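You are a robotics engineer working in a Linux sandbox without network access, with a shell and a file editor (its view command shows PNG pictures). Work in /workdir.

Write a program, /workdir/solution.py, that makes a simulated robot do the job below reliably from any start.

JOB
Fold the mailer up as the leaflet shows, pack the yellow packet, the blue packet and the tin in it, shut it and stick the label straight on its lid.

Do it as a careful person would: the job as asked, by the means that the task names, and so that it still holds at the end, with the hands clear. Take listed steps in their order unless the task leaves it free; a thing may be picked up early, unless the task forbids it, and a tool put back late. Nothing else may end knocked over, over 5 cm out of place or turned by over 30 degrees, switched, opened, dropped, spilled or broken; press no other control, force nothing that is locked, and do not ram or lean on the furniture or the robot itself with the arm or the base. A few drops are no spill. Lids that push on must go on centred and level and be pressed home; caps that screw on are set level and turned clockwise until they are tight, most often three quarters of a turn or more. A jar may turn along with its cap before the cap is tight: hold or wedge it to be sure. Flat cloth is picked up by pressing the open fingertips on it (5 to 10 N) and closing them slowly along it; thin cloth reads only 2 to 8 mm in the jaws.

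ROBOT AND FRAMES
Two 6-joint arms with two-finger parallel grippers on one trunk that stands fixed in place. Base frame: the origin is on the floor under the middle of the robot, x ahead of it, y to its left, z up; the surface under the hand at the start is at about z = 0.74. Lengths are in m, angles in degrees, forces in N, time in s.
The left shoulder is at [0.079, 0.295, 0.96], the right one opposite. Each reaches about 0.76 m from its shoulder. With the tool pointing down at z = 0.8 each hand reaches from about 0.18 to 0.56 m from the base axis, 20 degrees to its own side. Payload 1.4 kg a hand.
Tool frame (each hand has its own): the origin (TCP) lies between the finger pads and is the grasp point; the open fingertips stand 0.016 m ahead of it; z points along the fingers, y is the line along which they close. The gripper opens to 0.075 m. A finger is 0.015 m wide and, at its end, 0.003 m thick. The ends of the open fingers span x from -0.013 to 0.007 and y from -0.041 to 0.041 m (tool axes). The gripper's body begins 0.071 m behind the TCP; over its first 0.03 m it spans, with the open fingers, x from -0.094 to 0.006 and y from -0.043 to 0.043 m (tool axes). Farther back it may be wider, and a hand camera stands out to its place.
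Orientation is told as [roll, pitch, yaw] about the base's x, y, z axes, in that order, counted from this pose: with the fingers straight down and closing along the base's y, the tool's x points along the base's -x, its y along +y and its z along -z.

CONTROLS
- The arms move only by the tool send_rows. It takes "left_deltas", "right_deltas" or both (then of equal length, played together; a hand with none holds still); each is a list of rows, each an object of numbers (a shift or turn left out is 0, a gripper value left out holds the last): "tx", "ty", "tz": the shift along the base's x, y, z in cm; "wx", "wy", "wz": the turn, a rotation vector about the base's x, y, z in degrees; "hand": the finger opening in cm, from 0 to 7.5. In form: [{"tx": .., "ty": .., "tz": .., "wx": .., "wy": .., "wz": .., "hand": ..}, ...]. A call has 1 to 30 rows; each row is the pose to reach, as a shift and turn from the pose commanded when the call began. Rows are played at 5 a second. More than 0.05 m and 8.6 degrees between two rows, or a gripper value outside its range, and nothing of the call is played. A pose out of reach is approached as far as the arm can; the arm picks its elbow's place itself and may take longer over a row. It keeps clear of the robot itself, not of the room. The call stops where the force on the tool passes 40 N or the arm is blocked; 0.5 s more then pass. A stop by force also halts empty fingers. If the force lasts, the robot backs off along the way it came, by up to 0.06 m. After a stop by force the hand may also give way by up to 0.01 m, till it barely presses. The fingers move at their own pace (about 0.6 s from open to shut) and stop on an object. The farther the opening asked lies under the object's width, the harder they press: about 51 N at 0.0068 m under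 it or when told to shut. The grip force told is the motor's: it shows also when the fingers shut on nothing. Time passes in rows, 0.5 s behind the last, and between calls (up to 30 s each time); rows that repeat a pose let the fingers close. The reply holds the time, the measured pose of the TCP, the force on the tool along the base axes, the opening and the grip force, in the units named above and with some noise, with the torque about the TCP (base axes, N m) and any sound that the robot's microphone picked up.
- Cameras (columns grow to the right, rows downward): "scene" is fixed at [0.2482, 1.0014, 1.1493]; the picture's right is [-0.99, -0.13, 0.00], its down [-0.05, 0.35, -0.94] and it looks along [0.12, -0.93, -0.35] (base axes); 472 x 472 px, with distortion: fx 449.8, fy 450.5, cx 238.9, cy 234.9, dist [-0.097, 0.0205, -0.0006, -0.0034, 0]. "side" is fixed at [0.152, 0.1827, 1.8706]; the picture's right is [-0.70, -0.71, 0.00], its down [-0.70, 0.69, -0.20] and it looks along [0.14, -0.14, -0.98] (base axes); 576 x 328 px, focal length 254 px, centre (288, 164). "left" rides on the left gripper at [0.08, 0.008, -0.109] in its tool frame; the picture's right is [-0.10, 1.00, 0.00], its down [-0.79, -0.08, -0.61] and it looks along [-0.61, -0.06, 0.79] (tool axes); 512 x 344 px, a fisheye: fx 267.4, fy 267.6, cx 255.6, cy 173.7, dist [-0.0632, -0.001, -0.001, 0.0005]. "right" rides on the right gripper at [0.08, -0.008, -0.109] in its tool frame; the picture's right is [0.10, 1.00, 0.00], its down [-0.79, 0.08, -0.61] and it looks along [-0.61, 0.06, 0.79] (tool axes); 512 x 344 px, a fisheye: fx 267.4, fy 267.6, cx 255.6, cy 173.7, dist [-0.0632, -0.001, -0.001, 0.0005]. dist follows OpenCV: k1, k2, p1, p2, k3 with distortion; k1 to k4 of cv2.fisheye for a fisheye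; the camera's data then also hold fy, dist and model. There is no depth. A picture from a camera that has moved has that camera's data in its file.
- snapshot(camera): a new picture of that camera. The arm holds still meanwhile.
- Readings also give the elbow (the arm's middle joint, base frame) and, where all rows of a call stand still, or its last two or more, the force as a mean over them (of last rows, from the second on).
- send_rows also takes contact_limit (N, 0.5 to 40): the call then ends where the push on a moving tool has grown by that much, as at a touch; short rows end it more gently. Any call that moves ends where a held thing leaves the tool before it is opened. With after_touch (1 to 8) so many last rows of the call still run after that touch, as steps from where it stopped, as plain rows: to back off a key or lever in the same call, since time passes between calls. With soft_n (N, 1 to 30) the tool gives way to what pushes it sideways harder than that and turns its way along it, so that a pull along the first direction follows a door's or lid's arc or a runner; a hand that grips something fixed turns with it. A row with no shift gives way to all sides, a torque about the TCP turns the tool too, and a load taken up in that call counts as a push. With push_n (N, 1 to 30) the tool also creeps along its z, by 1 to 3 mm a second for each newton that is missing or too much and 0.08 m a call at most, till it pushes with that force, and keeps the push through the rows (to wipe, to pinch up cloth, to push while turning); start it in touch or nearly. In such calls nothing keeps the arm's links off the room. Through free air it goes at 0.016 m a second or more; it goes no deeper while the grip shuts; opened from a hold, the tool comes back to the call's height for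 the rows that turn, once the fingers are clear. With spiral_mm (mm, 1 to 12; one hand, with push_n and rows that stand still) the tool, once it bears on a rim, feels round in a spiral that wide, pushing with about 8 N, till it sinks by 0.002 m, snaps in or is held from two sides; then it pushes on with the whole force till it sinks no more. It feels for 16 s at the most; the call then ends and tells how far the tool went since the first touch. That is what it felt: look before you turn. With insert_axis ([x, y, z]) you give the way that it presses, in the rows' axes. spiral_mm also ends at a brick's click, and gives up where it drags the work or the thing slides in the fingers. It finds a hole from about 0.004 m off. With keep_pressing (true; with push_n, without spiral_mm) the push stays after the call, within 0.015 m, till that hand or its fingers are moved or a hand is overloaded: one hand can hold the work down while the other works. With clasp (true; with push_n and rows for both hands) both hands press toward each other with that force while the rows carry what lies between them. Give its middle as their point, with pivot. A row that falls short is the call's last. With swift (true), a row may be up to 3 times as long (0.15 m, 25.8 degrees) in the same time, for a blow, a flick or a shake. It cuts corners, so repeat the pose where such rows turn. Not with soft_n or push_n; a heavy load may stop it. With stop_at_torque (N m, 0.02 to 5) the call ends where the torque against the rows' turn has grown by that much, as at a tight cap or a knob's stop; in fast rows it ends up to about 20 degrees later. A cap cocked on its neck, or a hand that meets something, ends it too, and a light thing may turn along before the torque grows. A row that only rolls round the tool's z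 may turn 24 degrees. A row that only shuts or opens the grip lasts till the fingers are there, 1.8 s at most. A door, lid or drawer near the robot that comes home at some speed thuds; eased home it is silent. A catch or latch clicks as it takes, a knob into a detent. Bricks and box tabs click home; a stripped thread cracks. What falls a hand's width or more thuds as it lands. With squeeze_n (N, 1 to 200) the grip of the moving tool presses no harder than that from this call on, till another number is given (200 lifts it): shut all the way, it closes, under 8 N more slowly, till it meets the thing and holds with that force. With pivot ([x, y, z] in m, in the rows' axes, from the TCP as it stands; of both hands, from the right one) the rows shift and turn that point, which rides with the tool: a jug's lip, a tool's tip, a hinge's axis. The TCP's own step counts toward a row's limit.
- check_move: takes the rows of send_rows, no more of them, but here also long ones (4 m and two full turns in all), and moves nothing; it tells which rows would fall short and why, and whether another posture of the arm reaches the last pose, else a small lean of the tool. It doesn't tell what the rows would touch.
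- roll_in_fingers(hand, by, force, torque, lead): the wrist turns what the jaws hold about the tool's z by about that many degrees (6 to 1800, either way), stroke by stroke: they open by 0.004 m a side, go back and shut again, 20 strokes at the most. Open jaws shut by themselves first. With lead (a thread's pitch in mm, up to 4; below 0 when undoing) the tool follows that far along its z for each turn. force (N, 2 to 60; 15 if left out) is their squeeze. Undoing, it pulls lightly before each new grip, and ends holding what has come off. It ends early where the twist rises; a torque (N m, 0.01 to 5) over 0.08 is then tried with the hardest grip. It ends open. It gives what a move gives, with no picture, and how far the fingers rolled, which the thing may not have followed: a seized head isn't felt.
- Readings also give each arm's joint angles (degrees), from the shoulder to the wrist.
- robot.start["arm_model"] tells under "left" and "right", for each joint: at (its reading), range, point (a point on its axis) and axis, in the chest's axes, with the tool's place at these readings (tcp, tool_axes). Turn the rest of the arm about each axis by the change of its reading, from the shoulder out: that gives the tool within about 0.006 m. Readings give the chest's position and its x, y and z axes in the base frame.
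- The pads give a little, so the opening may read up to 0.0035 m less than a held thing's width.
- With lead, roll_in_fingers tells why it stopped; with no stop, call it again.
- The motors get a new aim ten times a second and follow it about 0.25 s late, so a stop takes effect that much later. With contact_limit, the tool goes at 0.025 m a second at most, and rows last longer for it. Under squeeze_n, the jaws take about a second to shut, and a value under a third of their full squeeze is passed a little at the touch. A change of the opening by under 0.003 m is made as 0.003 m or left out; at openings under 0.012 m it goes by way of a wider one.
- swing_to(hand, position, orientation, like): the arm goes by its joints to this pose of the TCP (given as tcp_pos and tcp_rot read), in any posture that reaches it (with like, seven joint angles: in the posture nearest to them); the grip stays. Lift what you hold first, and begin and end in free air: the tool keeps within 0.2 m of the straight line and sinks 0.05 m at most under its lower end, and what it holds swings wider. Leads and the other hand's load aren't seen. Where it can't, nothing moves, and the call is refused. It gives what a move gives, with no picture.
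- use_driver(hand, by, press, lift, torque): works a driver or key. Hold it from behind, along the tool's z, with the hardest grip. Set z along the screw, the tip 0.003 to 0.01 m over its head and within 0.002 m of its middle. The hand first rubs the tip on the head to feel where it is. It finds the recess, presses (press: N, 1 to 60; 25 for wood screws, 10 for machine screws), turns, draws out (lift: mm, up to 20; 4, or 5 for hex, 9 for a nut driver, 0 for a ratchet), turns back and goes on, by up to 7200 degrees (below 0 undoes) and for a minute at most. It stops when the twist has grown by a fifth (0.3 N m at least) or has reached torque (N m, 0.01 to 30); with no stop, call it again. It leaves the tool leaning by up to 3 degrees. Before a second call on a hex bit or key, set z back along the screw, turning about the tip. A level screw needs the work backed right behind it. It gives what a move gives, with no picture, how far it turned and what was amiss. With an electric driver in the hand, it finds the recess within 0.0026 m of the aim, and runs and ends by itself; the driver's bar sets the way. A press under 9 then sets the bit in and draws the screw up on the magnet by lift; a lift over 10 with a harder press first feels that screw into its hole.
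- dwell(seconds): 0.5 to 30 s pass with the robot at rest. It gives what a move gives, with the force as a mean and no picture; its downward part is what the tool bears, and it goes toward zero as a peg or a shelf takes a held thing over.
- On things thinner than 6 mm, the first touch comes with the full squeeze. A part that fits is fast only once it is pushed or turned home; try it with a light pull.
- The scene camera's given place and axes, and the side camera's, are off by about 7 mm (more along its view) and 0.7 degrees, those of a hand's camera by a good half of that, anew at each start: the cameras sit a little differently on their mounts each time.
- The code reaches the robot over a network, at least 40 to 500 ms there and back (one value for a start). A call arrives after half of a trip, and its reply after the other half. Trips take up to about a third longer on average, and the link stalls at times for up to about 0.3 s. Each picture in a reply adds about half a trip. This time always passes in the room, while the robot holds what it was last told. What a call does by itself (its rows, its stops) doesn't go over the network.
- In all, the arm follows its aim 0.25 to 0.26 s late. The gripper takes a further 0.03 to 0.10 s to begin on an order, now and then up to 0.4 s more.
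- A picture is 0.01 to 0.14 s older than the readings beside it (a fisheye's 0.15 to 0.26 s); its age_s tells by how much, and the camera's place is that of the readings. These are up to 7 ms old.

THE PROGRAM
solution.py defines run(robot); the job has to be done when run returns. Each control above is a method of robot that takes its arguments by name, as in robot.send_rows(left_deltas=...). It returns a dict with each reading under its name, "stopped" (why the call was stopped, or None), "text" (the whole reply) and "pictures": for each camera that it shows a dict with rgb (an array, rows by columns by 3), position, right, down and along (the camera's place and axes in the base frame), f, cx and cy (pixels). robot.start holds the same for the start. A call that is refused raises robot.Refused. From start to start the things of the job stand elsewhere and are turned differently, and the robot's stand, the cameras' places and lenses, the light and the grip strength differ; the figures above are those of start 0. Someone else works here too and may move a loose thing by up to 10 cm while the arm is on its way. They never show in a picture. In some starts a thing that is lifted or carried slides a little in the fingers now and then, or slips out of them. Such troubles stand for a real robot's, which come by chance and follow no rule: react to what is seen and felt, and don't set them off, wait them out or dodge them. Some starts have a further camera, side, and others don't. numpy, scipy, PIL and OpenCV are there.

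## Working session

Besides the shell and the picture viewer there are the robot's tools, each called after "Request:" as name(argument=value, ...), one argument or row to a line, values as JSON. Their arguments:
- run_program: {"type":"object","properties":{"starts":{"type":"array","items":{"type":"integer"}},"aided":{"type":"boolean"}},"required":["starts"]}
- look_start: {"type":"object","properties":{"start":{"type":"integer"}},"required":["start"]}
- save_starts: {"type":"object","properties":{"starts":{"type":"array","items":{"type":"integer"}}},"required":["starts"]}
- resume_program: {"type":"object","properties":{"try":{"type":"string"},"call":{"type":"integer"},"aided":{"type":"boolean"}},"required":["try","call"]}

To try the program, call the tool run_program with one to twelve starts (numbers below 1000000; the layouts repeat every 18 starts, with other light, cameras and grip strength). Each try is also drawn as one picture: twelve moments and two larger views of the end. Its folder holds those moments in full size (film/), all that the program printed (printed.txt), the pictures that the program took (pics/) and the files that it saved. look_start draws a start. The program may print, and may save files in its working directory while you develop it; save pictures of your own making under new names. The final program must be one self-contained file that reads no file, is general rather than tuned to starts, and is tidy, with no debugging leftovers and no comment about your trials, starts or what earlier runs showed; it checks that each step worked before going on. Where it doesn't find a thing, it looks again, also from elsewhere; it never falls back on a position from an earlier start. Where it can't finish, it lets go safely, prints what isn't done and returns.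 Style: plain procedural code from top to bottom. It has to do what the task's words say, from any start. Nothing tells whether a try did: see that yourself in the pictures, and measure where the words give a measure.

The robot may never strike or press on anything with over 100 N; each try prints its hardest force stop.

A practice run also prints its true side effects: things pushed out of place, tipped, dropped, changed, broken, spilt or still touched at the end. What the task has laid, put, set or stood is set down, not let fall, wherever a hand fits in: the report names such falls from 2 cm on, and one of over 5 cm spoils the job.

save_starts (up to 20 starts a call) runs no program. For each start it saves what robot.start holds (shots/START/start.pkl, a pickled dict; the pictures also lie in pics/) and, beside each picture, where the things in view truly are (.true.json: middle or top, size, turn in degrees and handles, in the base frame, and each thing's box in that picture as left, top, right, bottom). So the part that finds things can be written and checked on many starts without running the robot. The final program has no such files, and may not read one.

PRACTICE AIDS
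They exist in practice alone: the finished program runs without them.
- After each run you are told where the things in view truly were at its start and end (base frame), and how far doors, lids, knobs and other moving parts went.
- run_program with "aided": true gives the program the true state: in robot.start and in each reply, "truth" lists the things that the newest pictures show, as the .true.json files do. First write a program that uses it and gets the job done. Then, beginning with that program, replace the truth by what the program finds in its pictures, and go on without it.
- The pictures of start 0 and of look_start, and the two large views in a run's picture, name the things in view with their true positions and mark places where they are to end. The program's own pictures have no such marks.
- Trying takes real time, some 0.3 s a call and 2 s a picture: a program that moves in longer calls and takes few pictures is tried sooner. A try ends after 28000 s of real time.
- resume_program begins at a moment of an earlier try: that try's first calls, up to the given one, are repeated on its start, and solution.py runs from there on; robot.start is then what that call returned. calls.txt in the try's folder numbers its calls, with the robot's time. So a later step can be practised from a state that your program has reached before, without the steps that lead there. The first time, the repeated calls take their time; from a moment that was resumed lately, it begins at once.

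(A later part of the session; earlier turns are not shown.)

Request:
run_program(
  starts=[132,133,134,135,136,137,138,139,140,141],
  aided=true,
)

```text
start 132: the program ran to its end; ended at 692 s after 328 calls; force stops 0; side effects: none; picture: runs/071_start132/film.png
truly, at the start (base frame, m): mailer middle [0.408, -0.07, 0.741], turned -80.0 degrees; packet middle [0.383, 0.315, 0.748], turned 112.0 degrees; mailer inside top [0.412, -0.07, 0.743], turned -80.0 degrees; packet middle [0.492, 0.282, 0.748], turned -97.0 degrees; tin middle [0.547, 0.143, 0.748], turned -142.0 degrees; label middle [0.513, -0.341, 0.815], turned -91.0 degrees; mailer front wall middle [0.319, -0.086, 0.741], turned to -0.0 degrees (shut 90.0, open 0.0); mailer right front ear middle [0.339, -0.195, 0.741], turned to -0.0 degrees (shut 90.0, open 0.0); mailer left front ear middle [0.301, 0.024, 0.741], turned to -0.0 degrees (shut 90.0, open 0.0); mailer right outer wall middle [0.43, -0.196, 0.741], turned to -0.0 degrees (shut 90.0, open 0.0); mailer right wall top middle [0.437, -0.235, 0.741], turned to 0.0 degrees (shut 90.0, open 0.0); mailer left outer wall middle [0.386, 0.055, 0.741], turned to -0.0 degrees (shut 90.0, open 0.0); mailer back wall middle [0.498, -0.055, 0.741], turned to -0.0 degrees (shut 90.0, open 0.0); mailer right back ear middle [0.515, -0.165, 0.741], turned to 0.0 degrees (shut 90.0, open 0.0); mailer right inner wall middle [0.443, -0.274, 0.741], turned to 0.0 degrees (shut 90.0, open 0.0); mailer left wall top middle [0.38, 0.095, 0.741], turned to 0.0 degrees (shut 90.0, open 0.0)
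truly, at the end (base frame, m): mailer middle [0.421, 0.113, 0.741], turned -88.0 degrees; packet middle [0.382, 0.595, 0.748], turned -100.0 degrees; mailer inside top [0.425, 0.113, 0.743], turned -88.0 degrees; packet middle [0.362, 0.47, 0.748], turned -165.0 degrees; tin middle [0.49, 0.526, 0.748], turned -90.0 degrees; label middle [0.513, -0.341, 0.815], turned -91.0 degrees; mailer left lid wing middle [0.47, 0.221, 0.866], turned to 0.1 degrees (shut 90.0, open 0.0); mailer left inner wall middle [0.415, 0.319, 0.743], turned to 1.0 degrees (shut 90.0, open 0.0); mailer left wall top middle [0.416, 0.28, 0.742], turned to 0.9 degrees (shut 90.0, open 0.0); mailer left front ear middle [0.388, 0.196, 0.777], turned to 99.1 degrees (shut 90.0, open 0.0); mailer tuck flap middle [0.472, 0.114, 0.952], turned to 0.1 degrees (shut 90.0, open 0.0); mailer left outer wall middle [0.417, 0.24, 0.742], turned to 0.1 degrees (shut 90.0, open 0.0); mailer left back ear middle [0.472, 0.226, 0.777], turned to -0.8 degrees (shut 90.0, open 0.0); label feeder middle [0.551, -0.342, 0.777], turned -91.0 degrees; mailer lid middle [0.473, 0.114, 0.867], turned to 1.0 degrees (shut 90.0, open 0.0); mailer front wall middle [0.367, 0.111, 0.778], turned to 89.8 degrees (shut 90.0, open 0.0)
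truly, parts that move: mailer front wall turns from 90 (shut) to 0 (open) degrees: -0 at the start, -0 to 141.2 on the way, 89.8 at the end; mailer right front ear turns from 90 (shut) to 0 (open) degrees: -0 at the start, -10.3 to 165.6 on the way, 89.5 at the end; mailer left front ear turns from 90 (shut) to 0 (open) degrees: -0 at the start, -10.3 to 166.2 on the way, 99.1 at the end; mailer right outer wall turns from 90 (shut) to 0 (open) degrees: -0 at the start, -0.1 to 90.4 on the way, 89.6 at the end; mailer right wall top turns from 90 (shut) to 0 (open) degrees: 0 at the start, 0 to 93 on the way, 90.2 at the end; mailer left outer wall turns from 90 (shut) to 0 (open) degrees: -0 at the start, -0.1 to 0.6 on the way, 0.1 at the end; mailer back wall turns from 90 (shut) to 0 (open) degrees: -0 at the start, -0.1 to 140.9 on the way, 90.2 at the end; mailer right back ear turns from 90 (shut) to 0 (open) degrees: 0 at the start, -9.7 to 164.5 on the way, 89.5 at the end
["Stopped because the left front ear could not be folded. Not done: the side walls, packing, the lid's flaps, shutting, the label."] t 691.8

start 133: the program ran to its end; ended at 348 s after 177 calls; force stops 0; side effects: none; picture: runs/071_start133/film.png
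truly, at the start (base frame, m): mailer middle [0.32, 0.102, 0.741], turned -121.0 degrees; packet middle [0.284, 0.443, 0.748], turned 44.0 degrees; mailer inside top [0.324, 0.1, 0.743], turned -121.0 degrees; packet middle [0.414, 0.453, 0.748], turned -63.0 degrees; tin middle [0.598, 0.262, 0.748], turned -149.0 degrees; label middle [0.261, -0.335, 0.815], turned -97.0 degrees; mailer right outer wall middle [0.255, -0.007, 0.741], turned to -0.0 degrees (shut 90.0, open 0.0); mailer right wall top middle [0.234, -0.042, 0.741], turned to 0.0 degrees (shut 90.0, open 0.0); mailer left front ear middle [0.301, 0.243, 0.741], turned to -0.0 degrees (shut 90.0, open 0.0); mailer right back ear middle [0.339, -0.039, 0.741], turned to 0.0 degrees (shut 90.0, open 0.0); mailer right inner wall middle [0.214, -0.075, 0.741], turned to 0.0 degrees (shut 90.0, open 0.0); mailer right front ear middle [0.187, 0.052, 0.741], turned to -0.0 degrees (shut 90.0, open 0.0); mailer left inner wall middle [0.426, 0.279, 0.741], turned to 0.0 degrees (shut 90.0, open 0.0); mailer left wall top middle [0.406, 0.246, 0.741], turned to 0.0 degrees (shut 90.0, open 0.0); mailer left outer wall middle [0.386, 0.211, 0.741], turned to -0.0 degrees (shut 90.0, open 0.0); mailer back wall middle [0.398, 0.055, 0.741], turned to -0.0 degrees (shut 90.0, open 0.0)
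truly, at the end (base frame, m): mailer middle [0.32, 0.102, 0.741], turned -121.0 degrees; packet middle [0.401, 0.548, 0.748], turned 77.0 degrees; mailer inside top [0.324, 0.1, 0.743], turned -121.0 degrees; packet middle [0.28, 0.543, 0.748], turned -148.0 degrees; tin middle [0.296, 0.462, 0.748], turned -149.0 degrees; label middle [0.261, -0.335, 0.815], turned -97.0 degrees; label feeder middle [0.298, -0.34, 0.777], turned -97.0 degrees; mailer left front ear middle [0.301, 0.243, 0.741], turned to -0.0 degrees (shut 90.0, open 0.0); mailer left inner wall middle [0.426, 0.279, 0.741], turned to 0.0 degrees (shut 90.0, open 0.0); mailer left wall top middle [0.406, 0.246, 0.741], turned to 0.0 degrees (shut 90.0, open 0.0); mailer left outer wall middle [0.386, 0.211, 0.741], turned to -0.0 degrees (shut 90.0, open 0.0); mailer front wall middle [0.243, 0.148, 0.741], turned to -0.0 degrees (shut 90.0, open 0.0); mailer left back ear middle [0.454, 0.152, 0.741], turned to 0.0 degrees (shut 90.0, open 0.0); mailer right lid wing middle [0.419, -0.081, 0.741], turned to 0.0 degrees (shut 90.0, open 0.0)
truly, parts that move: mailer right outer wall turns from 90 (shut) to 0 (open) degrees: -0 at the start, -0 to -0 on the way, -0 at the end; mailer right wall top turns from 90 (shut) to 0 (open) degrees: 0 at the start, 0 to 0 on the way, 0 at the end; mailer left front ear turns from 90 (shut) to 0 (open) degrees: -0 at the start, -0 to -0 on the way, -0 at the end; mailer right back ear turns from 90 (shut) to 0 (open) degrees: 0 at the start, 0 to 0 on the way, 0 at the end; mailer right inner wall turns from 90 (shut) to 0 (open) degrees: 0 at the start, 0 to 0 on the way, 0 at the end; mailer right front ear turns from 90 (shut) to 0 (open) degrees: -0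 at the start, -0 to -0 on the way, -0 at the end; mailer left inner wall turns from 90 (shut) to 0 (open) degrees: 0 at the start, 0 to 0 on the way, 0 at the end; mailer left wall top turns from 90 (shut) to 0 (open) degrees: 0 at the start, 0 to 0 on the way, 0 at the end
["Stopped because the goods could not be put aside. Not done: making room, turning the blank, the front and back walls, turning the mailer, the side walls, packing, the lid's flaps, shutting, the label."] t 348.1

start 134: the program ran to its end; ended at 545 s after 250 calls; force stops 0; side effects: none; picture: runs/071_start134/film.png
truly, at the start (base frame, m): mailer middle [0.429, 0.017, 0.741], turned -66.0 degrees; packet middle [0.655, 0.414, 0.748], turned -53.0 degrees; mailer inside top [0.433, 0.019, 0.743], turned -66.0 degrees; packet middle [0.39, 0.353, 0.748], turned 107.0 degrees; tin middle [0.636, 0.297, 0.748], turned -7.0 degrees; label middle [0.315, -0.349, 0.815], turned -78.0 degrees; mailer front wall middle [0.347, -0.019, 0.741], turned to -0.0 degrees (shut 90.0, open 0.0); mailer left front ear middle [0.303, 0.083, 0.741], turned to -0.0 degrees (shut 90.0, open 0.0); mailer right front ear middle [0.392, -0.121, 0.741], turned to -0.0 degrees (shut 90.0, open 0.0); mailer left outer wall middle [0.378, 0.134, 0.741], turned to -0.0 degrees (shut 90.0, open 0.0); mailer right outer wall middle [0.48, -0.1, 0.741], turned to -0.0 degrees (shut 90.0, open 0.0); mailer left wall top middle [0.362, 0.17, 0.741], turned to 0.0 degrees (shut 90.0, open 0.0); mailer right wall top middle [0.496, -0.136, 0.741], turned to 0.0 degrees (shut 90.0, open 0.0); mailer left inner wall middle [0.346, 0.206, 0.741], turned to 0.0 degrees (shut 90.0, open 0.0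); mailer back wall middle [0.512, 0.053, 0.741], turned to -0.0 degrees (shut 90.0, open 0.0); mailer left back ear middle [0.466, 0.155, 0.741], turned to 0.0 degrees (shut 90.0, open 0.0)
truly, at the end (base frame, m): mailer middle [0.401, 0.17, 0.741], turned -81.0 degrees; packet middle [0.456, 0.547, 0.748], turned 76.0 degrees; mailer inside top [0.405, 0.171, 0.743], turned -81.0 degrees; packet middle [0.297, 0.542, 0.748], turned 76.0 degrees; tin middle [0.376, 0.543, 0.748], turned 76.0 degrees; label middle [0.315, -0.349, 0.815], turned -78.0 degrees; label feeder middle [0.352, -0.341, 0.777], turned -78.0 degrees; mailer left lid wing middle [0.47, 0.289, 0.862], turned to 0.1 degrees (shut 90.0, open 0.0); mailer left front ear middle [0.326, 0.271, 0.776], turned to -1.0 degrees (shut 90.0, open 0.0); mailer left inner wall middle [0.368, 0.374, 0.742], turned to -0.0 degrees (shut 90.0, open 0.0); mailer left wall top middle [0.374, 0.335, 0.742], turned to -0.0 degrees (shut 90.0, open 0.0); mailer left back ear middle [0.446, 0.29, 0.775], turned to -1.0 degrees (shut 90.0, open 0.0); mailer left outer wall middle [0.381, 0.296, 0.742], turned to 0.3 degrees (shut 90.0, open 0.0); mailer tuck flap middle [0.508, 0.187, 0.945], turned to 1.2 degrees (shut 90.0, open 0.0); mailer lid middle [0.487, 0.184, 0.862], turned to 0.3 degrees (shut 90.0, open 0.0); mailer front wall middle [0.344, 0.161, 0.777], turned to 84.0 degrees (shut 90.0, open 0.0)
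truly, parts that move: mailer front wall turns from 90 (shut) to 0 (open) degrees: -0 at the start, -0 to 140.6 on the way, 84 at the end; mailer left front ear turns from 90 (shut) to 0 (open) degrees: -0 at the start, -9.6 to 0.2 on the way, -1 at the end; mailer right front ear turns from 90 (shut) to 0 (open) degrees: -0 at the start, -9.6 to 166.6 on the way, 99.2 at the end; mailer left outer wall turns from 90 (shut) to 0 (open) degrees: -0 at the start, -0.2 to 0.3 on the way, 0.3 at the end; mailer right outer wall turns from 90 (shut) to 0 (open) degrees: -0 at the start, -0.2 to 0.2 on the way, 0.1 at the end; mailer left wall top turns from 90 (shut) to 0 (open) degrees: 0 at the start, 0 to 0 on the way, -0 at the end; mailer right wall top turns from 90 (shut) to 0 (open) degrees: 0 at the start, 0 to 0.1 on the way, 0 at the end; mailer left inner wall turns from 90 (shut) to 0 (open) degrees: 0 at the start, 0 to 0 on the way, -0 at the end
["Stopped because the right front ear could not be folded. Not done: the side walls, packing, the lid's flaps, shutting, the label."] t 545.3

start 135: the program ran to its end; ended at 180 s after 80 calls; force stops 0; side effects: none; picture: runs/071_start135/film.png
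truly, at the start (base frame, m): mailer middle [0.433, 0.127, 0.741], turned 149.0 degrees; packet middle [0.364, 0.468, 0.748], turned 77.0 degrees; mailer inside top [0.431, 0.124, 0.743], turned 149.0 degrees; packet middle [0.577, 0.328, 0.748], turned 157.0 degrees; tin middle [0.524, 0.553, 0.748], turned 32.0 degrees; label middle [0.372, -0.199, 0.815], turned -118.0 degrees; mailer right lid wing middle [0.25, 0.029, 0.741], turned to -0.0 degrees (shut 90.0, open 0.0); mailer lid middle [0.341, -0.027, 0.741], turned to -0.0 degrees (shut 90.0, open 0.0); mailer right back ear middle [0.292, 0.108, 0.741], turned to -0.0 degrees (shut 90.0, open 0.0); mailer tuck flap middle [0.297, -0.1, 0.741], turned to -0.0 degrees (shut 90.0, open 0.0); mailer back wall middle [0.386, 0.049, 0.741], turned to -0.0 degrees (shut 90.0, open 0.0); mailer right outer wall middle [0.324, 0.193, 0.741], turned to -0.0 degrees (shut 90.0, open 0.0); mailer left lid wing middle [0.432, -0.081, 0.741], turned to 0.0 degrees (shut 90.0, open 0.0); mailer right wall top middle [0.289, 0.213, 0.741], turned to -0.0 degrees (shut 90.0, open 0.0); mailer right front ear middle [0.383, 0.261, 0.741], turned to -0.0 degrees (shut 90.0, open 0.0); mailer left back ear middle [0.483, -0.007, 0.741], turned to 0.0 degrees (shut 90.0, open 0.0)
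truly, at the end (base frame, m): mailer middle [0.433, 0.127, 0.741], turned 149.0 degrees; packet middle [0.358, 0.521, 0.748], turned 73.0 degrees; mailer inside top [0.431, 0.124, 0.743], turned 149.0 degrees; packet middle [0.553, 0.481, 0.748], turned -152.0 degrees; tin middle [0.524, 0.553, 0.748], turned 32.0 degrees; label middle [0.372, -0.199, 0.815], turned -118.0 degrees; mailer right front ear middle [0.383, 0.261, 0.741], turned to -0.0 degrees (shut 90.0, open 0.0); mailer right inner wall middle [0.256, 0.233, 0.741], turned to -0.0 degrees (shut 90.0, open 0.0); mailer right wall top middle [0.289, 0.213, 0.741], turned to -0.0 degrees (shut 90.0, open 0.0); label feeder middle [0.406, -0.217, 0.777], turned -118.0 degrees; mailer right outer wall middle [0.324, 0.193, 0.741], turned to -0.0 degrees (shut 90.0, open 0.0); mailer front wall middle [0.479, 0.204, 0.741], turned to -0.0 degrees (shut 90.0, open 0.0); mailer right back ear middle [0.292, 0.108, 0.741], turned to -0.0 degrees (shut 90.0, open 0.0); mailer tuck flap middle [0.297, -0.1, 0.741], turned to -0.0 degrees (shut 90.0, open 0.0)
truly, parts that move: mailer right lid wing turns from 90 (shut) to 0 (open) degrees: -0 at the start, -0 to -0 on the way, -0 at the end; mailer lid turns from 90 (shut) to 0 (open) degrees: -0 at the start, -0 to -0 on the way, -0 at the end; mailer right back ear turns from 90 (shut) to 0 (open) degrees: -0 at the start, -0 to -0 on the way, -0 at the end; mailer tuck flap turns from 90 (shut) to 0 (open) degrees: -0 at the start, -0 to -0 on the way, -0 at the end; mailer back wall turns from 90 (shut) to 0 (open) degrees: -0 at the start, -0 to -0 on the way, -0 at the end; mailer right outer wall turns from 90 (shut) to 0 (open) degrees: -0 at the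 start, -0 to -0 on the way, -0 at the end; mailer left lid wing turns from 90 (shut) to 0 (open) degrees: 0 at the start, 0 to 0 on the way, 0 at the end; mailer right wall top turns from 90 (shut) to 0 (open) degrees: -0 at the start, -0 to -0 on the way, -0 at the end
["Stopped because the blank cannot be turned from where it lies. Not done: turning the blank, the front and back walls, turning the mailer, the side walls, packing, the lid's flaps, shutting, the label."] t 179.4

start 136: the program ran to its end; ended at 575 s after 326 calls; force stops 0; side effects: none; picture: runs/071_start136/film.png
truly, at the start (base frame, m): mailer middle [0.318, 0.043, 0.741], turned -89.0 degrees; packet middle [0.545, 0.334, 0.748], turned -162.0 degrees; mailer inside top [0.322, 0.043, 0.743], turned -89.0 degrees; packet middle [0.431, 0.455, 0.748], turned -149.0 degrees; tin middle [0.568, 0.235, 0.748], turned 177.0 degrees; label middle [0.268, -0.288, 0.815], turned -102.0 degrees; mailer left inner wall middle [0.315, 0.249, 0.741], turned to 0.0 degrees (shut 90.0, open 0.0); mailer left wall top middle [0.315, 0.21, 0.741], turned to 0.0 degrees (shut 90.0, open 0.0); mailer front wall middle [0.228, 0.041, 0.741], turned to -0.0 degrees (shut 90.0, open 0.0); mailer left outer wall middle [0.316, 0.17, 0.741], turned to -0.0 degrees (shut 90.0, open 0.0); mailer right front ear middle [0.23, -0.07, 0.741], turned to -0.0 degrees (shut 90.0, open 0.0); mailer right outer wall middle [0.32, -0.085, 0.741], turned to -0.0 degrees (shut 90.0, open 0.0); mailer left back ear middle [0.405, 0.155, 0.741], turned to 0.0 degrees (shut 90.0, open 0.0); mailer left front ear middle [0.227, 0.153, 0.741], turned to -0.0 degrees (shut 90.0, open 0.0); mailer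 right wall top middle [0.32, -0.125, 0.741], turned to 0.0 degrees (shut 90.0, open 0.0); mailer back wall middle [0.408, 0.044, 0.741], turned to -0.0 degrees (shut 90.0, open 0.0)
truly, at the end (base frame, m): mailer middle [0.413, 0.109, 0.741], turned -89.0 degrees; packet middle [0.382, 0.527, 0.748], turned -106.0 degrees; mailer inside top [0.417, 0.109, 0.743], turned -89.0 degrees; packet middle [0.301, 0.528, 0.748], turned -105.0 degrees; tin middle [0.459, 0.524, 0.748], turned -106.0 degrees; label middle [0.268, -0.288, 0.815], turned -102.0 degrees; label feeder middle [0.305, -0.296, 0.777], turned -102.0 degrees; mailer left lid wing middle [0.465, 0.216, 0.866], turned to -0.7 degrees (shut 90.0, open 0.0); mailer left inner wall middle [0.408, 0.315, 0.743], turned to 1.1 degrees (shut 90.0, open 0.0); mailer left wall top middle [0.409, 0.276, 0.742], turned to 1.0 degrees (shut 90.0, open 0.0); mailer left front ear middle [0.381, 0.191, 0.777], turned to 99.0 degrees (shut 90.0, open 0.0); mailer tuck flap middle [0.466, 0.11, 0.952], turned to 0.3 degrees (shut 90.0, open 0.0); mailer left outer wall middle [0.41, 0.236, 0.742], turned to 0.0 degrees (shut 90.0, open 0.0); mailer left back ear middle [0.465, 0.221, 0.777], turned to -0.9 degrees (shut 90.0, open 0.0); mailer lid middle [0.467, 0.11, 0.867], turned to 1.2 degrees (shut 90.0, open 0.0); mailer front wall middle [0.359, 0.107, 0.778], turned to 89.8 degrees (shut 90.0, open 0.0)
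truly, parts that move: mailer left inner wall turns from 90 (shut) to 0 (open) degrees: 0 at the start, 0 to 1.2 on the way, 1.1 at the end; mailer left wall top turns from 90 (shut) to 0 (open) degrees: 0 at the start, -0.1 to 1.1 on the way, 1 at the end; mailer front wall turns from 90 (shut) to 0 (open) degrees: -0 at the start, -0 to 141.9 on the way, 89.8 at the end; mailer left outer wall turns from 90 (shut) to 0 (open) degrees: -0 at the start, -0.1 to 0.3 on the way, 0 at the end; mailer right front ear turns from 90 (shut) to 0 (open) degrees: -0 at the start, -12.8 to 165.8 on the way, 89.5 at the end; mailer right outer wall turns from 90 (shut) to 0 (open) degrees: -0 at the start, -0.1 to 90.4 on the way, 89.6 at the end; mailer left back ear turns from 90 (shut) to 0 (open) degrees: 0 at the start, -8.5 to 0.3 on the way, -0.9 at the end; mailer left front ear turns from 90 (shut) to 0 (open) degrees: -0 at the start, -12.8 to 166.5 on the way, 99 at the end
["Stopped because the left front ear could not be folded. Not done: the side walls, packing, the lid's flaps, shutting, the label."] t 575.2

start 137: the program ran to its end; ended at 855 s after 367 calls; force stops 0; side effects: none; picture: runs/071_start137/film.png
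truly, at the start (base frame, m): mailer middle [0.533, -0.013, 0.741], turned 61.0 degrees; packet middle [0.494, 0.351, 0.748], turned 68.0 degrees; mailer inside top [0.53, -0.011, 0.743], turned 61.0 degrees; packet middle [0.715, 0.333, 0.748], turned 73.0 degrees; tin middle [0.676, 0.488, 0.748], turned 86.0 degrees; label middle [0.467, -0.322, 0.815], turned -115.0 degrees; mailer left lid wing middle [0.325, -0.019, 0.741], turned to 0.0 degrees (shut 90.0, open 0.0); mailer left back ear middle [0.401, -0.067, 0.741], turned to 0.0 degrees (shut 90.0, open 0.0); mailer left wall top middle [0.452, -0.159, 0.741], turned to 0.0 degrees (shut 90.0, open 0.0); mailer left inner wall middle [0.433, -0.193, 0.741], turned to 0.0 degrees (shut 90.0, open 0.0); mailer left outer wall middle [0.471, -0.124, 0.741], turned to -0.0 degrees (shut 90.0, open 0.0); mailer lid middle [0.377, 0.075, 0.741], turned to -0.0 degrees (shut 90.0, open 0.0); mailer right lid wing middle [0.429, 0.167, 0.741], turned to 0.0 degrees (shut 90.0, open 0.0); mailer back wall middle [0.454, 0.031, 0.741], turned to -0.0 degrees (shut 90.0, open 0.0); mailer tuck flap middle [0.302, 0.116, 0.741], turned to -0.0 degrees (shut 90.0, open 0.0); mailer left front ear middle [0.557, -0.153, 0.741], turned to -0.0 degrees (shut 90.0, open 0.0)
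truly, at the end (base frame, m): mailer middle [0.411, 0.113, 0.741], turned -89.0 degrees; packet middle [0.387, 0.534, 0.748], turned 75.0 degrees; mailer inside top [0.415, 0.113, 0.743], turned -89.0 degrees; packet middle [0.527, 0.472, 0.748], turned 75.0 degrees; tin middle [0.467, 0.531, 0.748], turned 75.0 degrees; label middle [0.467, -0.322, 0.815], turned -115.0 degrees; mailer left lid wing middle [0.462, 0.221, 0.866], turned to -0.8 degrees (shut 90.0, open 0.0); mailer left inner wall middle [0.406, 0.319, 0.743], turned to 1.0 degrees (shut 90.0, open 0.0); mailer left wall top middle [0.407, 0.28, 0.742], turned to 0.9 degrees (shut 90.0, open 0.0); label feeder middle [0.502, -0.338, 0.777], turned -115.0 degrees; mailer left front ear middle [0.379, 0.196, 0.777], turned to 99.5 degrees (shut 90.0, open 0.0); mailer tuck flap middle [0.462, 0.114, 0.952], turned to 0.5 degrees (shut 90.0, open 0.0); mailer left outer wall middle [0.408, 0.24, 0.741], turned to -0.0 degrees (shut 90.0, open 0.0); mailer left back ear middle [0.463, 0.226, 0.777], turned to -0.9 degrees (shut 90.0, open 0.0); mailer lid middle [0.464, 0.114, 0.867], turned to 1.0 degrees (shut 90.0, open 0.0); mailer front wall middle [0.357, 0.112, 0.778], turned to 89.9 degrees (shut 90.0, open 0.0)
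truly, parts that move: mailer left lid wing turns from 90 (shut) to 0 (open) degrees: 0 at the start, -0.8 to 1.2 on the way, -0.8 at the end; mailer left back ear turns from 90 (shut) to 0 (open) degrees: 0 at the start, -7 to 0 on the way, -0.9 at the end; mailer left wall top turns from 90 (shut) to 0 (open) degrees: 0 at the start, 0 to 1 on the way, 0.9 at the end; mailer left inner wall turns from 90 (shut) to 0 (open) degrees: 0 at the start, 0 to 1.1 on the way, 1 at the end; mailer left outer wall turns from 90 (shut) to 0 (open) degrees: -0 at the start, -0.4 to 0.1 on the way, -0 at the end; mailer lid turns from 90 (shut) to 0 (open) degrees: -0 at the start, -0 to 9.5 on the way, 1 at the end; mailer right lid wing turns from 90 (shut) to 0 (open) degrees: 0 at the start, 0 to 0 on the way, 0 at the end; mailer back wall turns from 90 (shut) to 0 (open) degrees: -0 at the start, -0.1 to 139.7 on the way, 90.3 at the end
["Stopped because the left front ear could not be folded. Not done: the side walls, packing, the lid's flaps, shutting, the label."] t 854.5

start 138: the program ran to its end; ended at 574 s after 305 calls; force stops 0; side effects: none; picture: runs/071_start138/film.png
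truly, at the start (base frame, m): mailer middle [0.479, 0.087, 0.741], turned 94.0 degrees; packet middle [0.342, 0.298, 0.748], turned 53.0 degrees; mailer inside top [0.475, 0.087, 0.743], turned 94.0 degrees; packet middle [0.608, 0.451, 0.748], turned -10.0 degrees; tin middle [0.614, 0.371, 0.748], turned -1.0 degrees; label middle [0.418, -0.37, 0.815], turned -119.0 degrees; mailer left lid wing middle [0.308, -0.031, 0.741], turned to 0.0 degrees (shut 90.0, open 0.0); mailer right lid wing middle [0.294, 0.182, 0.741], turned to 0.0 degrees (shut 90.0, open 0.0); mailer lid middle [0.3, 0.075, 0.741], turned to -0.0 degrees (shut 90.0, open 0.0); mailer tuck flap middle [0.215, 0.07, 0.741], turned to -0.0 degrees (shut 90.0, open 0.0); mailer right back ear middle [0.383, 0.193, 0.741], turned to 0.0 degrees (shut 90.0, open 0.0); mailer left back ear middle [0.398, -0.03, 0.741], turned to 0.0 degrees (shut 90.0, open 0.0); mailer back wall middle [0.389, 0.081, 0.741], turned to -0.0 degrees (shut 90.0, open 0.0); mailer right inner wall middle [0.466, 0.293, 0.741], turned to 0.0 degrees (shut 90.0, open 0.0); mailer right wall top middle [0.468, 0.254, 0.741], turned to 0.0 degrees (shut 90.0, open 0.0); mailer right outer wall middle [0.471, 0.214, 0.741], turned to -0.0 degrees (shut 90.0, open 0.0)
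truly, at the end (base frame, m): mailer middle [0.419, 0.115, 0.741], turned -88.0 degrees; packet middle [0.329, 0.533, 0.748], turned 75.0 degrees; mailer inside top [0.423, 0.115, 0.743], turned -88.0 degrees; packet middle [0.608, 0.451, 0.748], turned -10.0 degrees; tin middle [0.406, 0.531, 0.748], turned 75.0 degrees; label middle [0.418, -0.37, 0.815], turned -119.0 degrees; label feeder middle [0.451, -0.388, 0.777], turned -119.0 degrees; mailer left lid wing middle [0.473, 0.223, 0.866], turned to -0.6 degrees (shut 90.0, open 0.0); mailer left inner wall middle [0.413, 0.322, 0.743], turned to 1.0 degrees (shut 90.0, open 0.0); mailer left wall top middle [0.415, 0.282, 0.742], turned to 0.9 degrees (shut 90.0, open 0.0); mailer left front ear middle [0.386, 0.198, 0.777], turned to 99.2 degrees (shut 90.0, open 0.0); mailer left outer wall middle [0.416, 0.243, 0.742], turned to 0.0 degrees (shut 90.0, open 0.0); mailer tuck flap middle [0.477, 0.117, 0.952], turned to 0.8 degrees (shut 90.0, open 0.0); mailer left back ear middle [0.471, 0.228, 0.777], turned to -0.8 degrees (shut 90.0, open 0.0); mailer lid middle [0.476, 0.117, 0.867], turned to 0.5 degrees (shut 90.0, open 0.0); mailer front wall middle [0.365, 0.114, 0.778], turned to 89.9 degrees (shut 90.0, open 0.0)
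truly, parts that move: mailer left lid wing turns from 90 (shut) to 0 (open) degrees: 0 at the start, -0.6 to 0.6 on the way, -0.6 at the end; mailer right lid wing turns from 90 (shut) to 0 (open) degrees: 0 at the start, 0 to 0.1 on the way, 0.1 at the end; mailer lid turns from 90 (shut) to 0 (open) degrees: -0 at the start, -2.1 to 9.4 on the way, 0.5 at the end; mailer tuck flap turns from 90 (shut) to 0 (open) degrees: -0 at the start, -0 to 3.8 on the way, 0.8 at the end; mailer right back ear turns from 90 (shut) to 0 (open) degrees: 0 at the start, -8.1 to 163 on the way, 89.5 at the end; mailer left back ear turns from 90 (shut) to 0 (open) degrees: 0 at the start, -8.1 to 0.3 on the way, -0.8 at the end; mailer back wall turns from 90 (shut) to 0 (open) degrees: -0 at the start, -0 to 140.2 on the way, 88.4 at the end; mailer right inner wall turns from 90 (shut) to 0 (open) degrees: 0 at the start, 0 to 109.7 on the way, 89.6 at the end
["Stopped because the left front ear could not be folded. Not done: the side walls, packing, the lid's flaps, shutting, the label."] t 574.1

start 139: the program ran to its end; ended at 660 s after 318 calls; force stops 0; side effects: none; picture: runs/071_start139/film.png
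truly, at the start (base frame, m): mailer middle [0.481, 0.046, 0.741], turned -42.0 degrees; packet middle [0.34, 0.412, 0.748], turned 53.0 degrees; mailer inside top [0.484, 0.049, 0.743], turned -42.0 degrees; packet middle [0.449, 0.465, 0.748], turned -72.0 degrees; tin middle [0.644, 0.401, 0.748], turned -127.0 degrees; label middle [0.399, -0.279, 0.815], turned -112.0 degrees; mailer left inner wall middle [0.329, 0.186, 0.741], turned to 0.0 degrees (shut 90.0, open 0.0); label feeder middle [0.435, -0.293, 0.777], turned -112.0 degrees; mailer left wall top middle [0.358, 0.159, 0.741], turned to 0.0 degrees (shut 90.0, open 0.0); mailer left outer wall middle [0.387, 0.132, 0.741], turned to -0.0 degrees (shut 90.0, open 0.0); mailer left back ear middle [0.459, 0.187, 0.741], turned to 0.0 degrees (shut 90.0, open 0.0); mailer left front ear middle [0.339, 0.056, 0.741], turned to -0.0 degrees (shut 90.0, open 0.0); mailer left lid wing middle [0.523, 0.25, 0.741], turned to 0.0 degrees (shut 90.0, open 0.0); mailer back wall middle [0.542, 0.113, 0.741], turned to -0.0 degrees (shut 90.0, open 0.0); mailer front wall middle [0.42, -0.02, 0.741], turned to 0.0 degrees (shut 90.0, open 0.0); mailer lid middle [0.602, 0.179, 0.741], turned to -0.0 degrees (shut 90.0, open 0.0)
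truly, at the end (base frame, m): mailer middle [0.413, 0.119, 0.741], turned -87.0 degrees; packet middle [0.403, 0.518, 0.748], turned 61.0 degrees; mailer inside top [0.417, 0.12, 0.743], turned -87.0 degrees; packet middle [0.319, 0.532, 0.748], turned -119.0 degrees; tin middle [0.484, 0.497, 0.748], turned -119.0 degrees; label middle [0.399, -0.279, 0.815], turned -112.0 degrees; mailer left lid wing middle [0.462, 0.229, 0.866], turned to -0.7 degrees (shut 90.0, open 0.0); label feeder middle [0.435, -0.293, 0.777], turned -112.0 degrees; mailer left inner wall middle [0.401, 0.326, 0.743], turned to 1.0 degrees (shut 90.0, open 0.0); mailer left wall top middle [0.404, 0.287, 0.742], turned to 0.9 degrees (shut 90.0, open 0.0); mailer left front ear middle [0.378, 0.201, 0.777], turned to 99.5 degrees (shut 90.0, open 0.0); mailer tuck flap middle [0.466, 0.123, 0.952], turned to 0.2 degrees (shut 90.0, open 0.0); mailer left outer wall middle [0.406, 0.247, 0.742], turned to 0.2 degrees (shut 90.0, open 0.0); mailer left back ear middle [0.462, 0.234, 0.777], turned to -0.8 degrees (shut 90.0, open 0.0); mailer lid middle [0.468, 0.123, 0.867], turned to 2.0 degrees (shut 90.0, open 0.0); mailer front wall middle [0.359, 0.116, 0.778], turned to 89.4 degrees (shut 90.0, open 0.0)
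truly, parts that move: mailer left inner wall turns from 90 (shut) to 0 (open) degrees: 0 at the start, 0 to 1.1 on the way, 1 at the end; mailer left wall top turns from 90 (shut) to 0 (open) degrees: 0 at the start, -0.1 to 1 on the way, 0.9 at the end; mailer left outer wall turns from 90 (shut) to 0 (open) degrees: -0 at the start, -0.2 to 0.3 on the way, 0.2 at the end; mailer left back ear turns from 90 (shut) to 0 (open) degrees: 0 at the start, -6.7 to 0.1 on the way, -0.8 at the end; mailer left front ear turns from 90 (shut) to 0 (open) degrees: -0 at the start, -10.1 to 167.1 on the way, 99.5 at the end; mailer left lid wing turns from 90 (shut) to 0 (open) degrees: 0 at the start, -0.8 to 0.7 on the way, -0.7 at the end; mailer back wall turns from 90 (shut) to 0 (open) degrees: -0 at the start, -0 to 139.2 on the way, 88.9 at the end; mailer front wall turns from 90 (shut) to 0 (open) degrees: 0 at the start, 0 to 141.4 on the way, 89.4 at the end
["Stopped because the left front ear could not be folded. Not done: the side walls, packing, the lid's flaps, shutting, the label."] t 659.8

start 140: the program ran to its end; ended at 541 s after 270 calls; force stops 0; side effects: none; picture: runs/071_start140/film.png
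truly, at the start (base frame, m): mailer middle [0.451, -0.053, 0.741], turned -71.0 degrees; packet middle [0.453, 0.265, 0.748], turned -93.0 degrees; mailer inside top [0.455, -0.052, 0.743], turned -71.0 degrees; packet middle [0.615, 0.382, 0.748], turned 1.0 degrees; tin middle [0.639, 0.274, 0.748], turned -78.0 degrees; label middle [0.442, -0.36, 0.815], turned -119.0 degrees; mailer front wall middle [0.366, -0.082, 0.741], turned to -0.0 degrees (shut 90.0, open 0.0); mailer left front ear middle [0.331, 0.024, 0.741], turned to -0.0 degrees (shut 90.0, open 0.0); mailer right front ear middle [0.402, -0.187, 0.741], turned to -0.0 degrees (shut 90.0, open 0.0); mailer left outer wall middle [0.411, 0.067, 0.741], turned to -0.0 degrees (shut 90.0, open 0.0); mailer right outer wall middle [0.492, -0.174, 0.741], turned to -0.0 degrees (shut 90.0, open 0.0); mailer left wall top middle [0.398, 0.105, 0.741], turned to 0.0 degrees (shut 90.0, open 0.0); mailer right wall top middle [0.505, -0.212, 0.741], turned to 0.0 degrees (shut 90.0, open 0.0); mailer left inner wall middle [0.385, 0.142, 0.741], turned to 0.0 degrees (shut 90.0, open 0.0); mailer back wall middle [0.537, -0.024, 0.741], turned to -0.0 degrees (shut 90.0, open 0.0); mailer right inner wall middle [0.517, -0.249, 0.741], turned to 0.0 degrees (shut 90.0, open 0.0)
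truly, at the end (base frame, m): mailer middle [0.429, 0.165, 0.741], turned -79.0 degrees; packet middle [0.475, 0.536, 0.748], turned -105.0 degrees; mailer inside top [0.433, 0.166, 0.743], turned -79.0 degrees; packet middle [0.397, 0.535, 0.748], turned 76.0 degrees; tin middle [0.558, 0.517, 0.748], turned 75.0 degrees; label middle [0.442, -0.36, 0.815], turned -119.0 degrees; mailer left lid wing middle [0.479, 0.284, 0.865], turned to 0.1 degrees (shut 90.0, open 0.0); mailer left front ear middle [0.349, 0.263, 0.776], turned to -1.1 degrees (shut 90.0, open 0.0); mailer left inner wall middle [0.388, 0.368, 0.742], turned to -0.0 degrees (shut 90.0, open 0.0); label feeder middle [0.475, -0.378, 0.777], turned -119.0 degrees; mailer left wall top middle [0.396, 0.329, 0.742], turned to -0.0 degrees (shut 90.0, open 0.0); mailer tuck flap middle [0.511, 0.182, 0.95], turned to 0.5 degrees (shut 90.0, open 0.0); mailer left back ear middle [0.466, 0.287, 0.776], turned to -0.9 degrees (shut 90.0, open 0.0); mailer left outer wall middle [0.404, 0.29, 0.742], turned to 0.0 degrees (shut 90.0, open 0.0); mailer lid middle [0.5, 0.18, 0.866], turned to 1.4 degrees (shut 90.0, open 0.0); mailer front wall middle [0.371, 0.154, 0.777], turned to 82.3 degrees (shut 90.0, open 0.0)
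truly, parts that move: mailer front wall turns from 90 (shut) to 0 (open) degrees: -0 at the start, -0.1 to 140.2 on the way, 82.3 at the end; mailer left front ear turns from 90 (shut) to 0 (open) degrees: -0 at the start, -9 to -0 on the way, -1.1 at the end; mailer right front ear turns from 90 (shut) to 0 (open) degrees: -0 at the start, -9 to 166.9 on the way, 88.4 at the end; mailer left outer wall turns from 90 (shut) to 0 (open) degrees: -0 at the start, -0.8 to 0.2 on the way, 0 at the end; mailer right outer wall turns from 90 (shut) to 0 (open) degrees: -0 at the start, -0.1 to 0.2 on the way, 0 at the end; mailer left wall top turns from 90 (shut) to 0 (open) degrees: 0 at the start, 0 to 0 on the way, -0 at the end; mailer right wall top turns from 90 (shut) to 0 (open) degrees: 0 at the start, 0 to 0 on the way, -0 at the end; mailer left inner wall turns from 90 (shut) to 0 (open) degrees: 0 at the start, 0 to 0 on the way, -0 at the end
["Stopped because the right back ear could not be folded. Not done: the side walls, packing, the lid's flaps, shutting, the label."] t 541.1

start 141: the program ran to its end; ended at 594 s after 268 calls; force stops 0; side effects: none; picture: runs/071_start141/film.png
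truly, at the start (base frame, m): mailer middle [0.491, 0.023, 0.741], turned -130.0 degrees; packet middle [0.343, 0.178, 0.748], turned 168.0 degrees; mailer inside top [0.494, 0.021, 0.743], turned -130.0 degrees; packet middle [0.421, 0.365, 0.748], turned 127.0 degrees; tin middle [0.603, 0.302, 0.748], turned 9.0 degrees; label middle [0.566, -0.299, 0.815], turned -123.0 degrees; mailer right front ear middle [0.351, -0.005, 0.741], turned to -0.0 degrees (shut 90.0, open 0.0); mailer right inner wall middle [0.359, -0.136, 0.741], turned to 0.0 degrees (shut 90.0, open 0.0); mailer right wall top middle [0.384, -0.105, 0.741], turned to 0.0 degrees (shut 90.0, open 0.0); mailer front wall middle [0.422, 0.081, 0.741], turned to 0.0 degrees (shut 90.0, open 0.0); mailer right outer wall middle [0.41, -0.075, 0.741], turned to -0.0 degrees (shut 90.0, open 0.0); mailer left front ear middle [0.494, 0.166, 0.741], turned to -0.0 degrees (shut 90.0, open 0.0); mailer right back ear middle [0.488, -0.12, 0.741], turned to 0.0 degrees (shut 90.0, open 0.0); mailer left outer wall middle [0.573, 0.121, 0.741], turned to -0.0 degrees (shut 90.0, open 0.0); mailer left wall top middle [0.598, 0.152, 0.741], turned to 0.0 degrees (shut 90.0, open 0.0); mailer back wall middle [0.561, -0.035, 0.741], turned to -0.0 degrees (shut 90.0, open 0.0)
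truly, at the end (base frame, m): mailer middle [0.398, 0.154, 0.741], turned -82.0 degrees; packet middle [0.478, 0.538, 0.748], turned -105.0 degrees; mailer inside top [0.402, 0.155, 0.743], turned -82.0 degrees; packet middle [0.318, 0.539, 0.748], turned -105.0 degrees; tin middle [0.395, 0.536, 0.748], turned 75.0 degrees; label middle [0.566, -0.299, 0.815], turned -123.0 degrees; mailer left lid wing middle [0.469, 0.272, 0.862], turned to 0.1 degrees (shut 90.0, open 0.0); mailer left front ear middle [0.325, 0.256, 0.776], turned to -0.9 degrees (shut 90.0, open 0.0); mailer left inner wall middle [0.368, 0.359, 0.742], turned to -0.0 degrees (shut 90.0, open 0.0); mailer left wall top middle [0.374, 0.32, 0.742], turned to -0.0 degrees (shut 90.0, open 0.0); mailer left back ear middle [0.445, 0.274, 0.775], turned to -1.0 degrees (shut 90.0, open 0.0); mailer left outer wall middle [0.38, 0.28, 0.742], turned to 0.1 degrees (shut 90.0, open 0.0); mailer tuck flap middle [0.507, 0.17, 0.945], turned to 1.2 degrees (shut 90.0, open 0.0); mailer lid middle [0.485, 0.167, 0.862], turned to 0.4 degrees (shut 90.0, open 0.0); mailer front wall middle [0.341, 0.146, 0.778], turned to 84.2 degrees (shut 90.0, open 0.0); mailer back wall middle [0.461, 0.163, 0.777], turned to 74.2 degrees (shut 90.0, open 0.0)
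truly, parts that move: mailer right front ear turns from 90 (shut) to 0 (open) degrees: -0 at the start, -9.3 to 167.1 on the way, 99.5 at the end; mailer right inner wall turns from 90 (shut) to 0 (open) degrees: 0 at the start, 0 to 0 on the way, -0 at the end; mailer right wall top turns from 90 (shut) to 0 (open) degrees: 0 at the start, 0 to 0 on the way, 0 at the end; mailer front wall turns from 90 (shut) to 0 (open) degrees: 0 at the start, 0 to 140.9 on the way, 84.2 at the end; mailer right outer wall turns from 90 (shut) to 0 (open) degrees: -0 at the start, -0.1 to 0.1 on the way, 0.1 at the end; mailer left front ear turns from 90 (shut) to 0 (open) degrees: -0 at the start, -9.3 to -0 on the way, -0.9 at the end; mailer right back ear turns from 90 (shut) to 0 (open) degrees: 0 at the start, -7.2 to 0.1 on the way, -1 at the end; mailer left outer wall turns from 90 (shut) to 0 (open) degrees: -0 at the start, -0.1 to 0.3 on the way, 0.1 at the end
["Stopped because the right front ear could not be folded. Not done: the side walls, packing, the lid's flaps, shutting, the label."] t 593.7
```

```bash
cd /workdir
for s in 132 134 136 137 138 139 140 141; do echo "== $s"; grep -B1 'ahead' runs/071_start$s/log.txt | grep -v '^--' | paste - - | cut -c1-170 | awk '{print}' | sed 's/|.*#DBG/ /' ; done
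```

```text
== 132
ear r t495 56,-38,35 e -1,-3,1 F 1,3,-0 w0.0 rfe=166 bw=76   ahead 2.7
ear r t542 57,40,54 e -0,4,5 F 1,-2,0 w0.0 rbe=164 rfe=94 fw=84   ahead 4.0
ear l t638 -56,-41,33 e 1,-5,-1 F -1,2,-1 w0.0 lfe=166   ahead 5.0
ear l t654 -55,-40,34 e 2,-5,0 F -1,2,-1 w0.0 lfe=166   ahead 5.1
ear l t672 -56,-40,34 e 1,-5,0 F -1,1,-0 w0.0 lfe=166   ahead 5.0
== 134
ear r t492 56,-41,33 e -1,-5,-1 F 0,2,0 w0.0 rfe=165 bw=74   ahead 4.8
ear r t509 55,-41,34 e -2,-6,-0 F -0,2,-0 w0.0 rfe=167 bw=74   ahead 6.0
ear r t525 56,-42,34 e -1,-6,-0 F 0,2,-0 w0.0 rfe=166 bw=74   ahead 6.0
== 136
ear r t402 56,-39,33 e -1,-3,-1 F 1,2,-0 w0.0 rfe=166 bw=73   ahead 3.3
ear r t446 56,39,55 e -1,3,6 F 1,-2,1 w0.0 rbe=165 rfe=93 fw=84   ahead 3.6
ear l t527 -55,-41,32 e 2,-5,-2 F -0,1,-1 w0.0 lfe=166   ahead 5.8
ear l t542 -55,-41,33 e 2,-5,-1 F -1,2,-1 w0.0 lfe=166   ahead 5.6
ear l t557 -55,-41,34 e 2,-5,0 F -1,2,-1 w0.0 lfe=166   ahead 5.6
== 137
ear r t633 57,-38,34 e -0,-3,-0 F 1,2,-0 w0.0 rfe=166 bw=76   ahead 2.9
ear r t690 57,39,55 e -0,3,6 F 1,-1,0 w0.0 rbe=160 rfe=94 fw=83   ahead 3.1
ear l t796 -55,-41,33 e 2,-5,-1 F -1,2,-1 w0.0 lfe=166   ahead 5.4
ear l t815 -56,-41,33 e 1,-6,-1 F -1,2,-1 w0.0 lfe=166   ahead 5.8
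ear l t833 -56,-42,34 e 1,-6,0 F -1,2,-1 w0.0 lfe=167   ahead 6.1
== 138
ear r t387 56,-39,34 e -1,-3,-0 F 0,3,-0 w0.0 rfe=166 bw=76   ahead 3.4
ear r t434 55,38,55 e -2,3,6 F 1,-2,0 w0.0 rbe=163 rfe=94 fw=84   ahead 3.1
ear l t523 -57,-40,33 e 0,-4,-1 F -1,2,-1 w0.0 lfe=166   ahead 4.2
ear l t539 -56,-40,34 e 1,-4,0 F -1,1,-1 w0.0 lfe=166   ahead 4.5
ear l t555 -56,-40,33 e 1,-4,-1 F -1,2,-0 w0.0 lfe=167   ahead 4.4
== 139
ear r t462 56,-39,34 e -2,-3,-0 F 0,2,-0 w0.0 rfe=166 bw=74   ahead 3.7
ear r t511 55,38,55 e -2,3,6 F 1,-2,0 w0.0 rbe=162 rfe=94 fw=84   ahead 3.2
ear l t607 -55,-41,33 e 2,-5,-1 F -1,2,-1 w0.0 lfe=167   ahead 5.3
ear l t623 -55,-41,33 e 2,-5,-1 F -1,2,-1 w0.0 lfe=167   ahead 5.6
ear l t640 -56,-41,33 e 1,-6,-1 F -1,2,-1 w0.0 lfe=167   ahead 5.7
== 140
ear r t441 56,-39,32 e -1,-3,-2 F 0,2,-0 w0.0 rfe=167 bw=76   ahead 3.0
ear r t482 55,40,54 e -2,4,5 F 1,-1,0 w0.0 rbe=166 rfe=93 fw=83   ahead 4.7
ear r t501 55,40,56 e -3,4,7 F 1,-2,0 w0.0 rbe=165 fw=82   ahead 4.7
ear r t520 53,41,58 e -4,5,9 F 1,-2,0 w0.0 rbe=168 fw=82   ahead 6.5
== 141
ear r t539 56,-40,32 e -1,-5,-2 F 0,2,-0 w0.0 rfe=166 bw=74   ahead 4.7
ear r t556 56,-41,33 e -2,-6,-1 F 1,2,-1 w0.0 rfe=167 bw=74   ahead 5.7
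ear r t573 56,-41,33 e -1,-5,-1 F 0,2,-0 w0.0 rfe=167 bw=74   ahead 5.4
```

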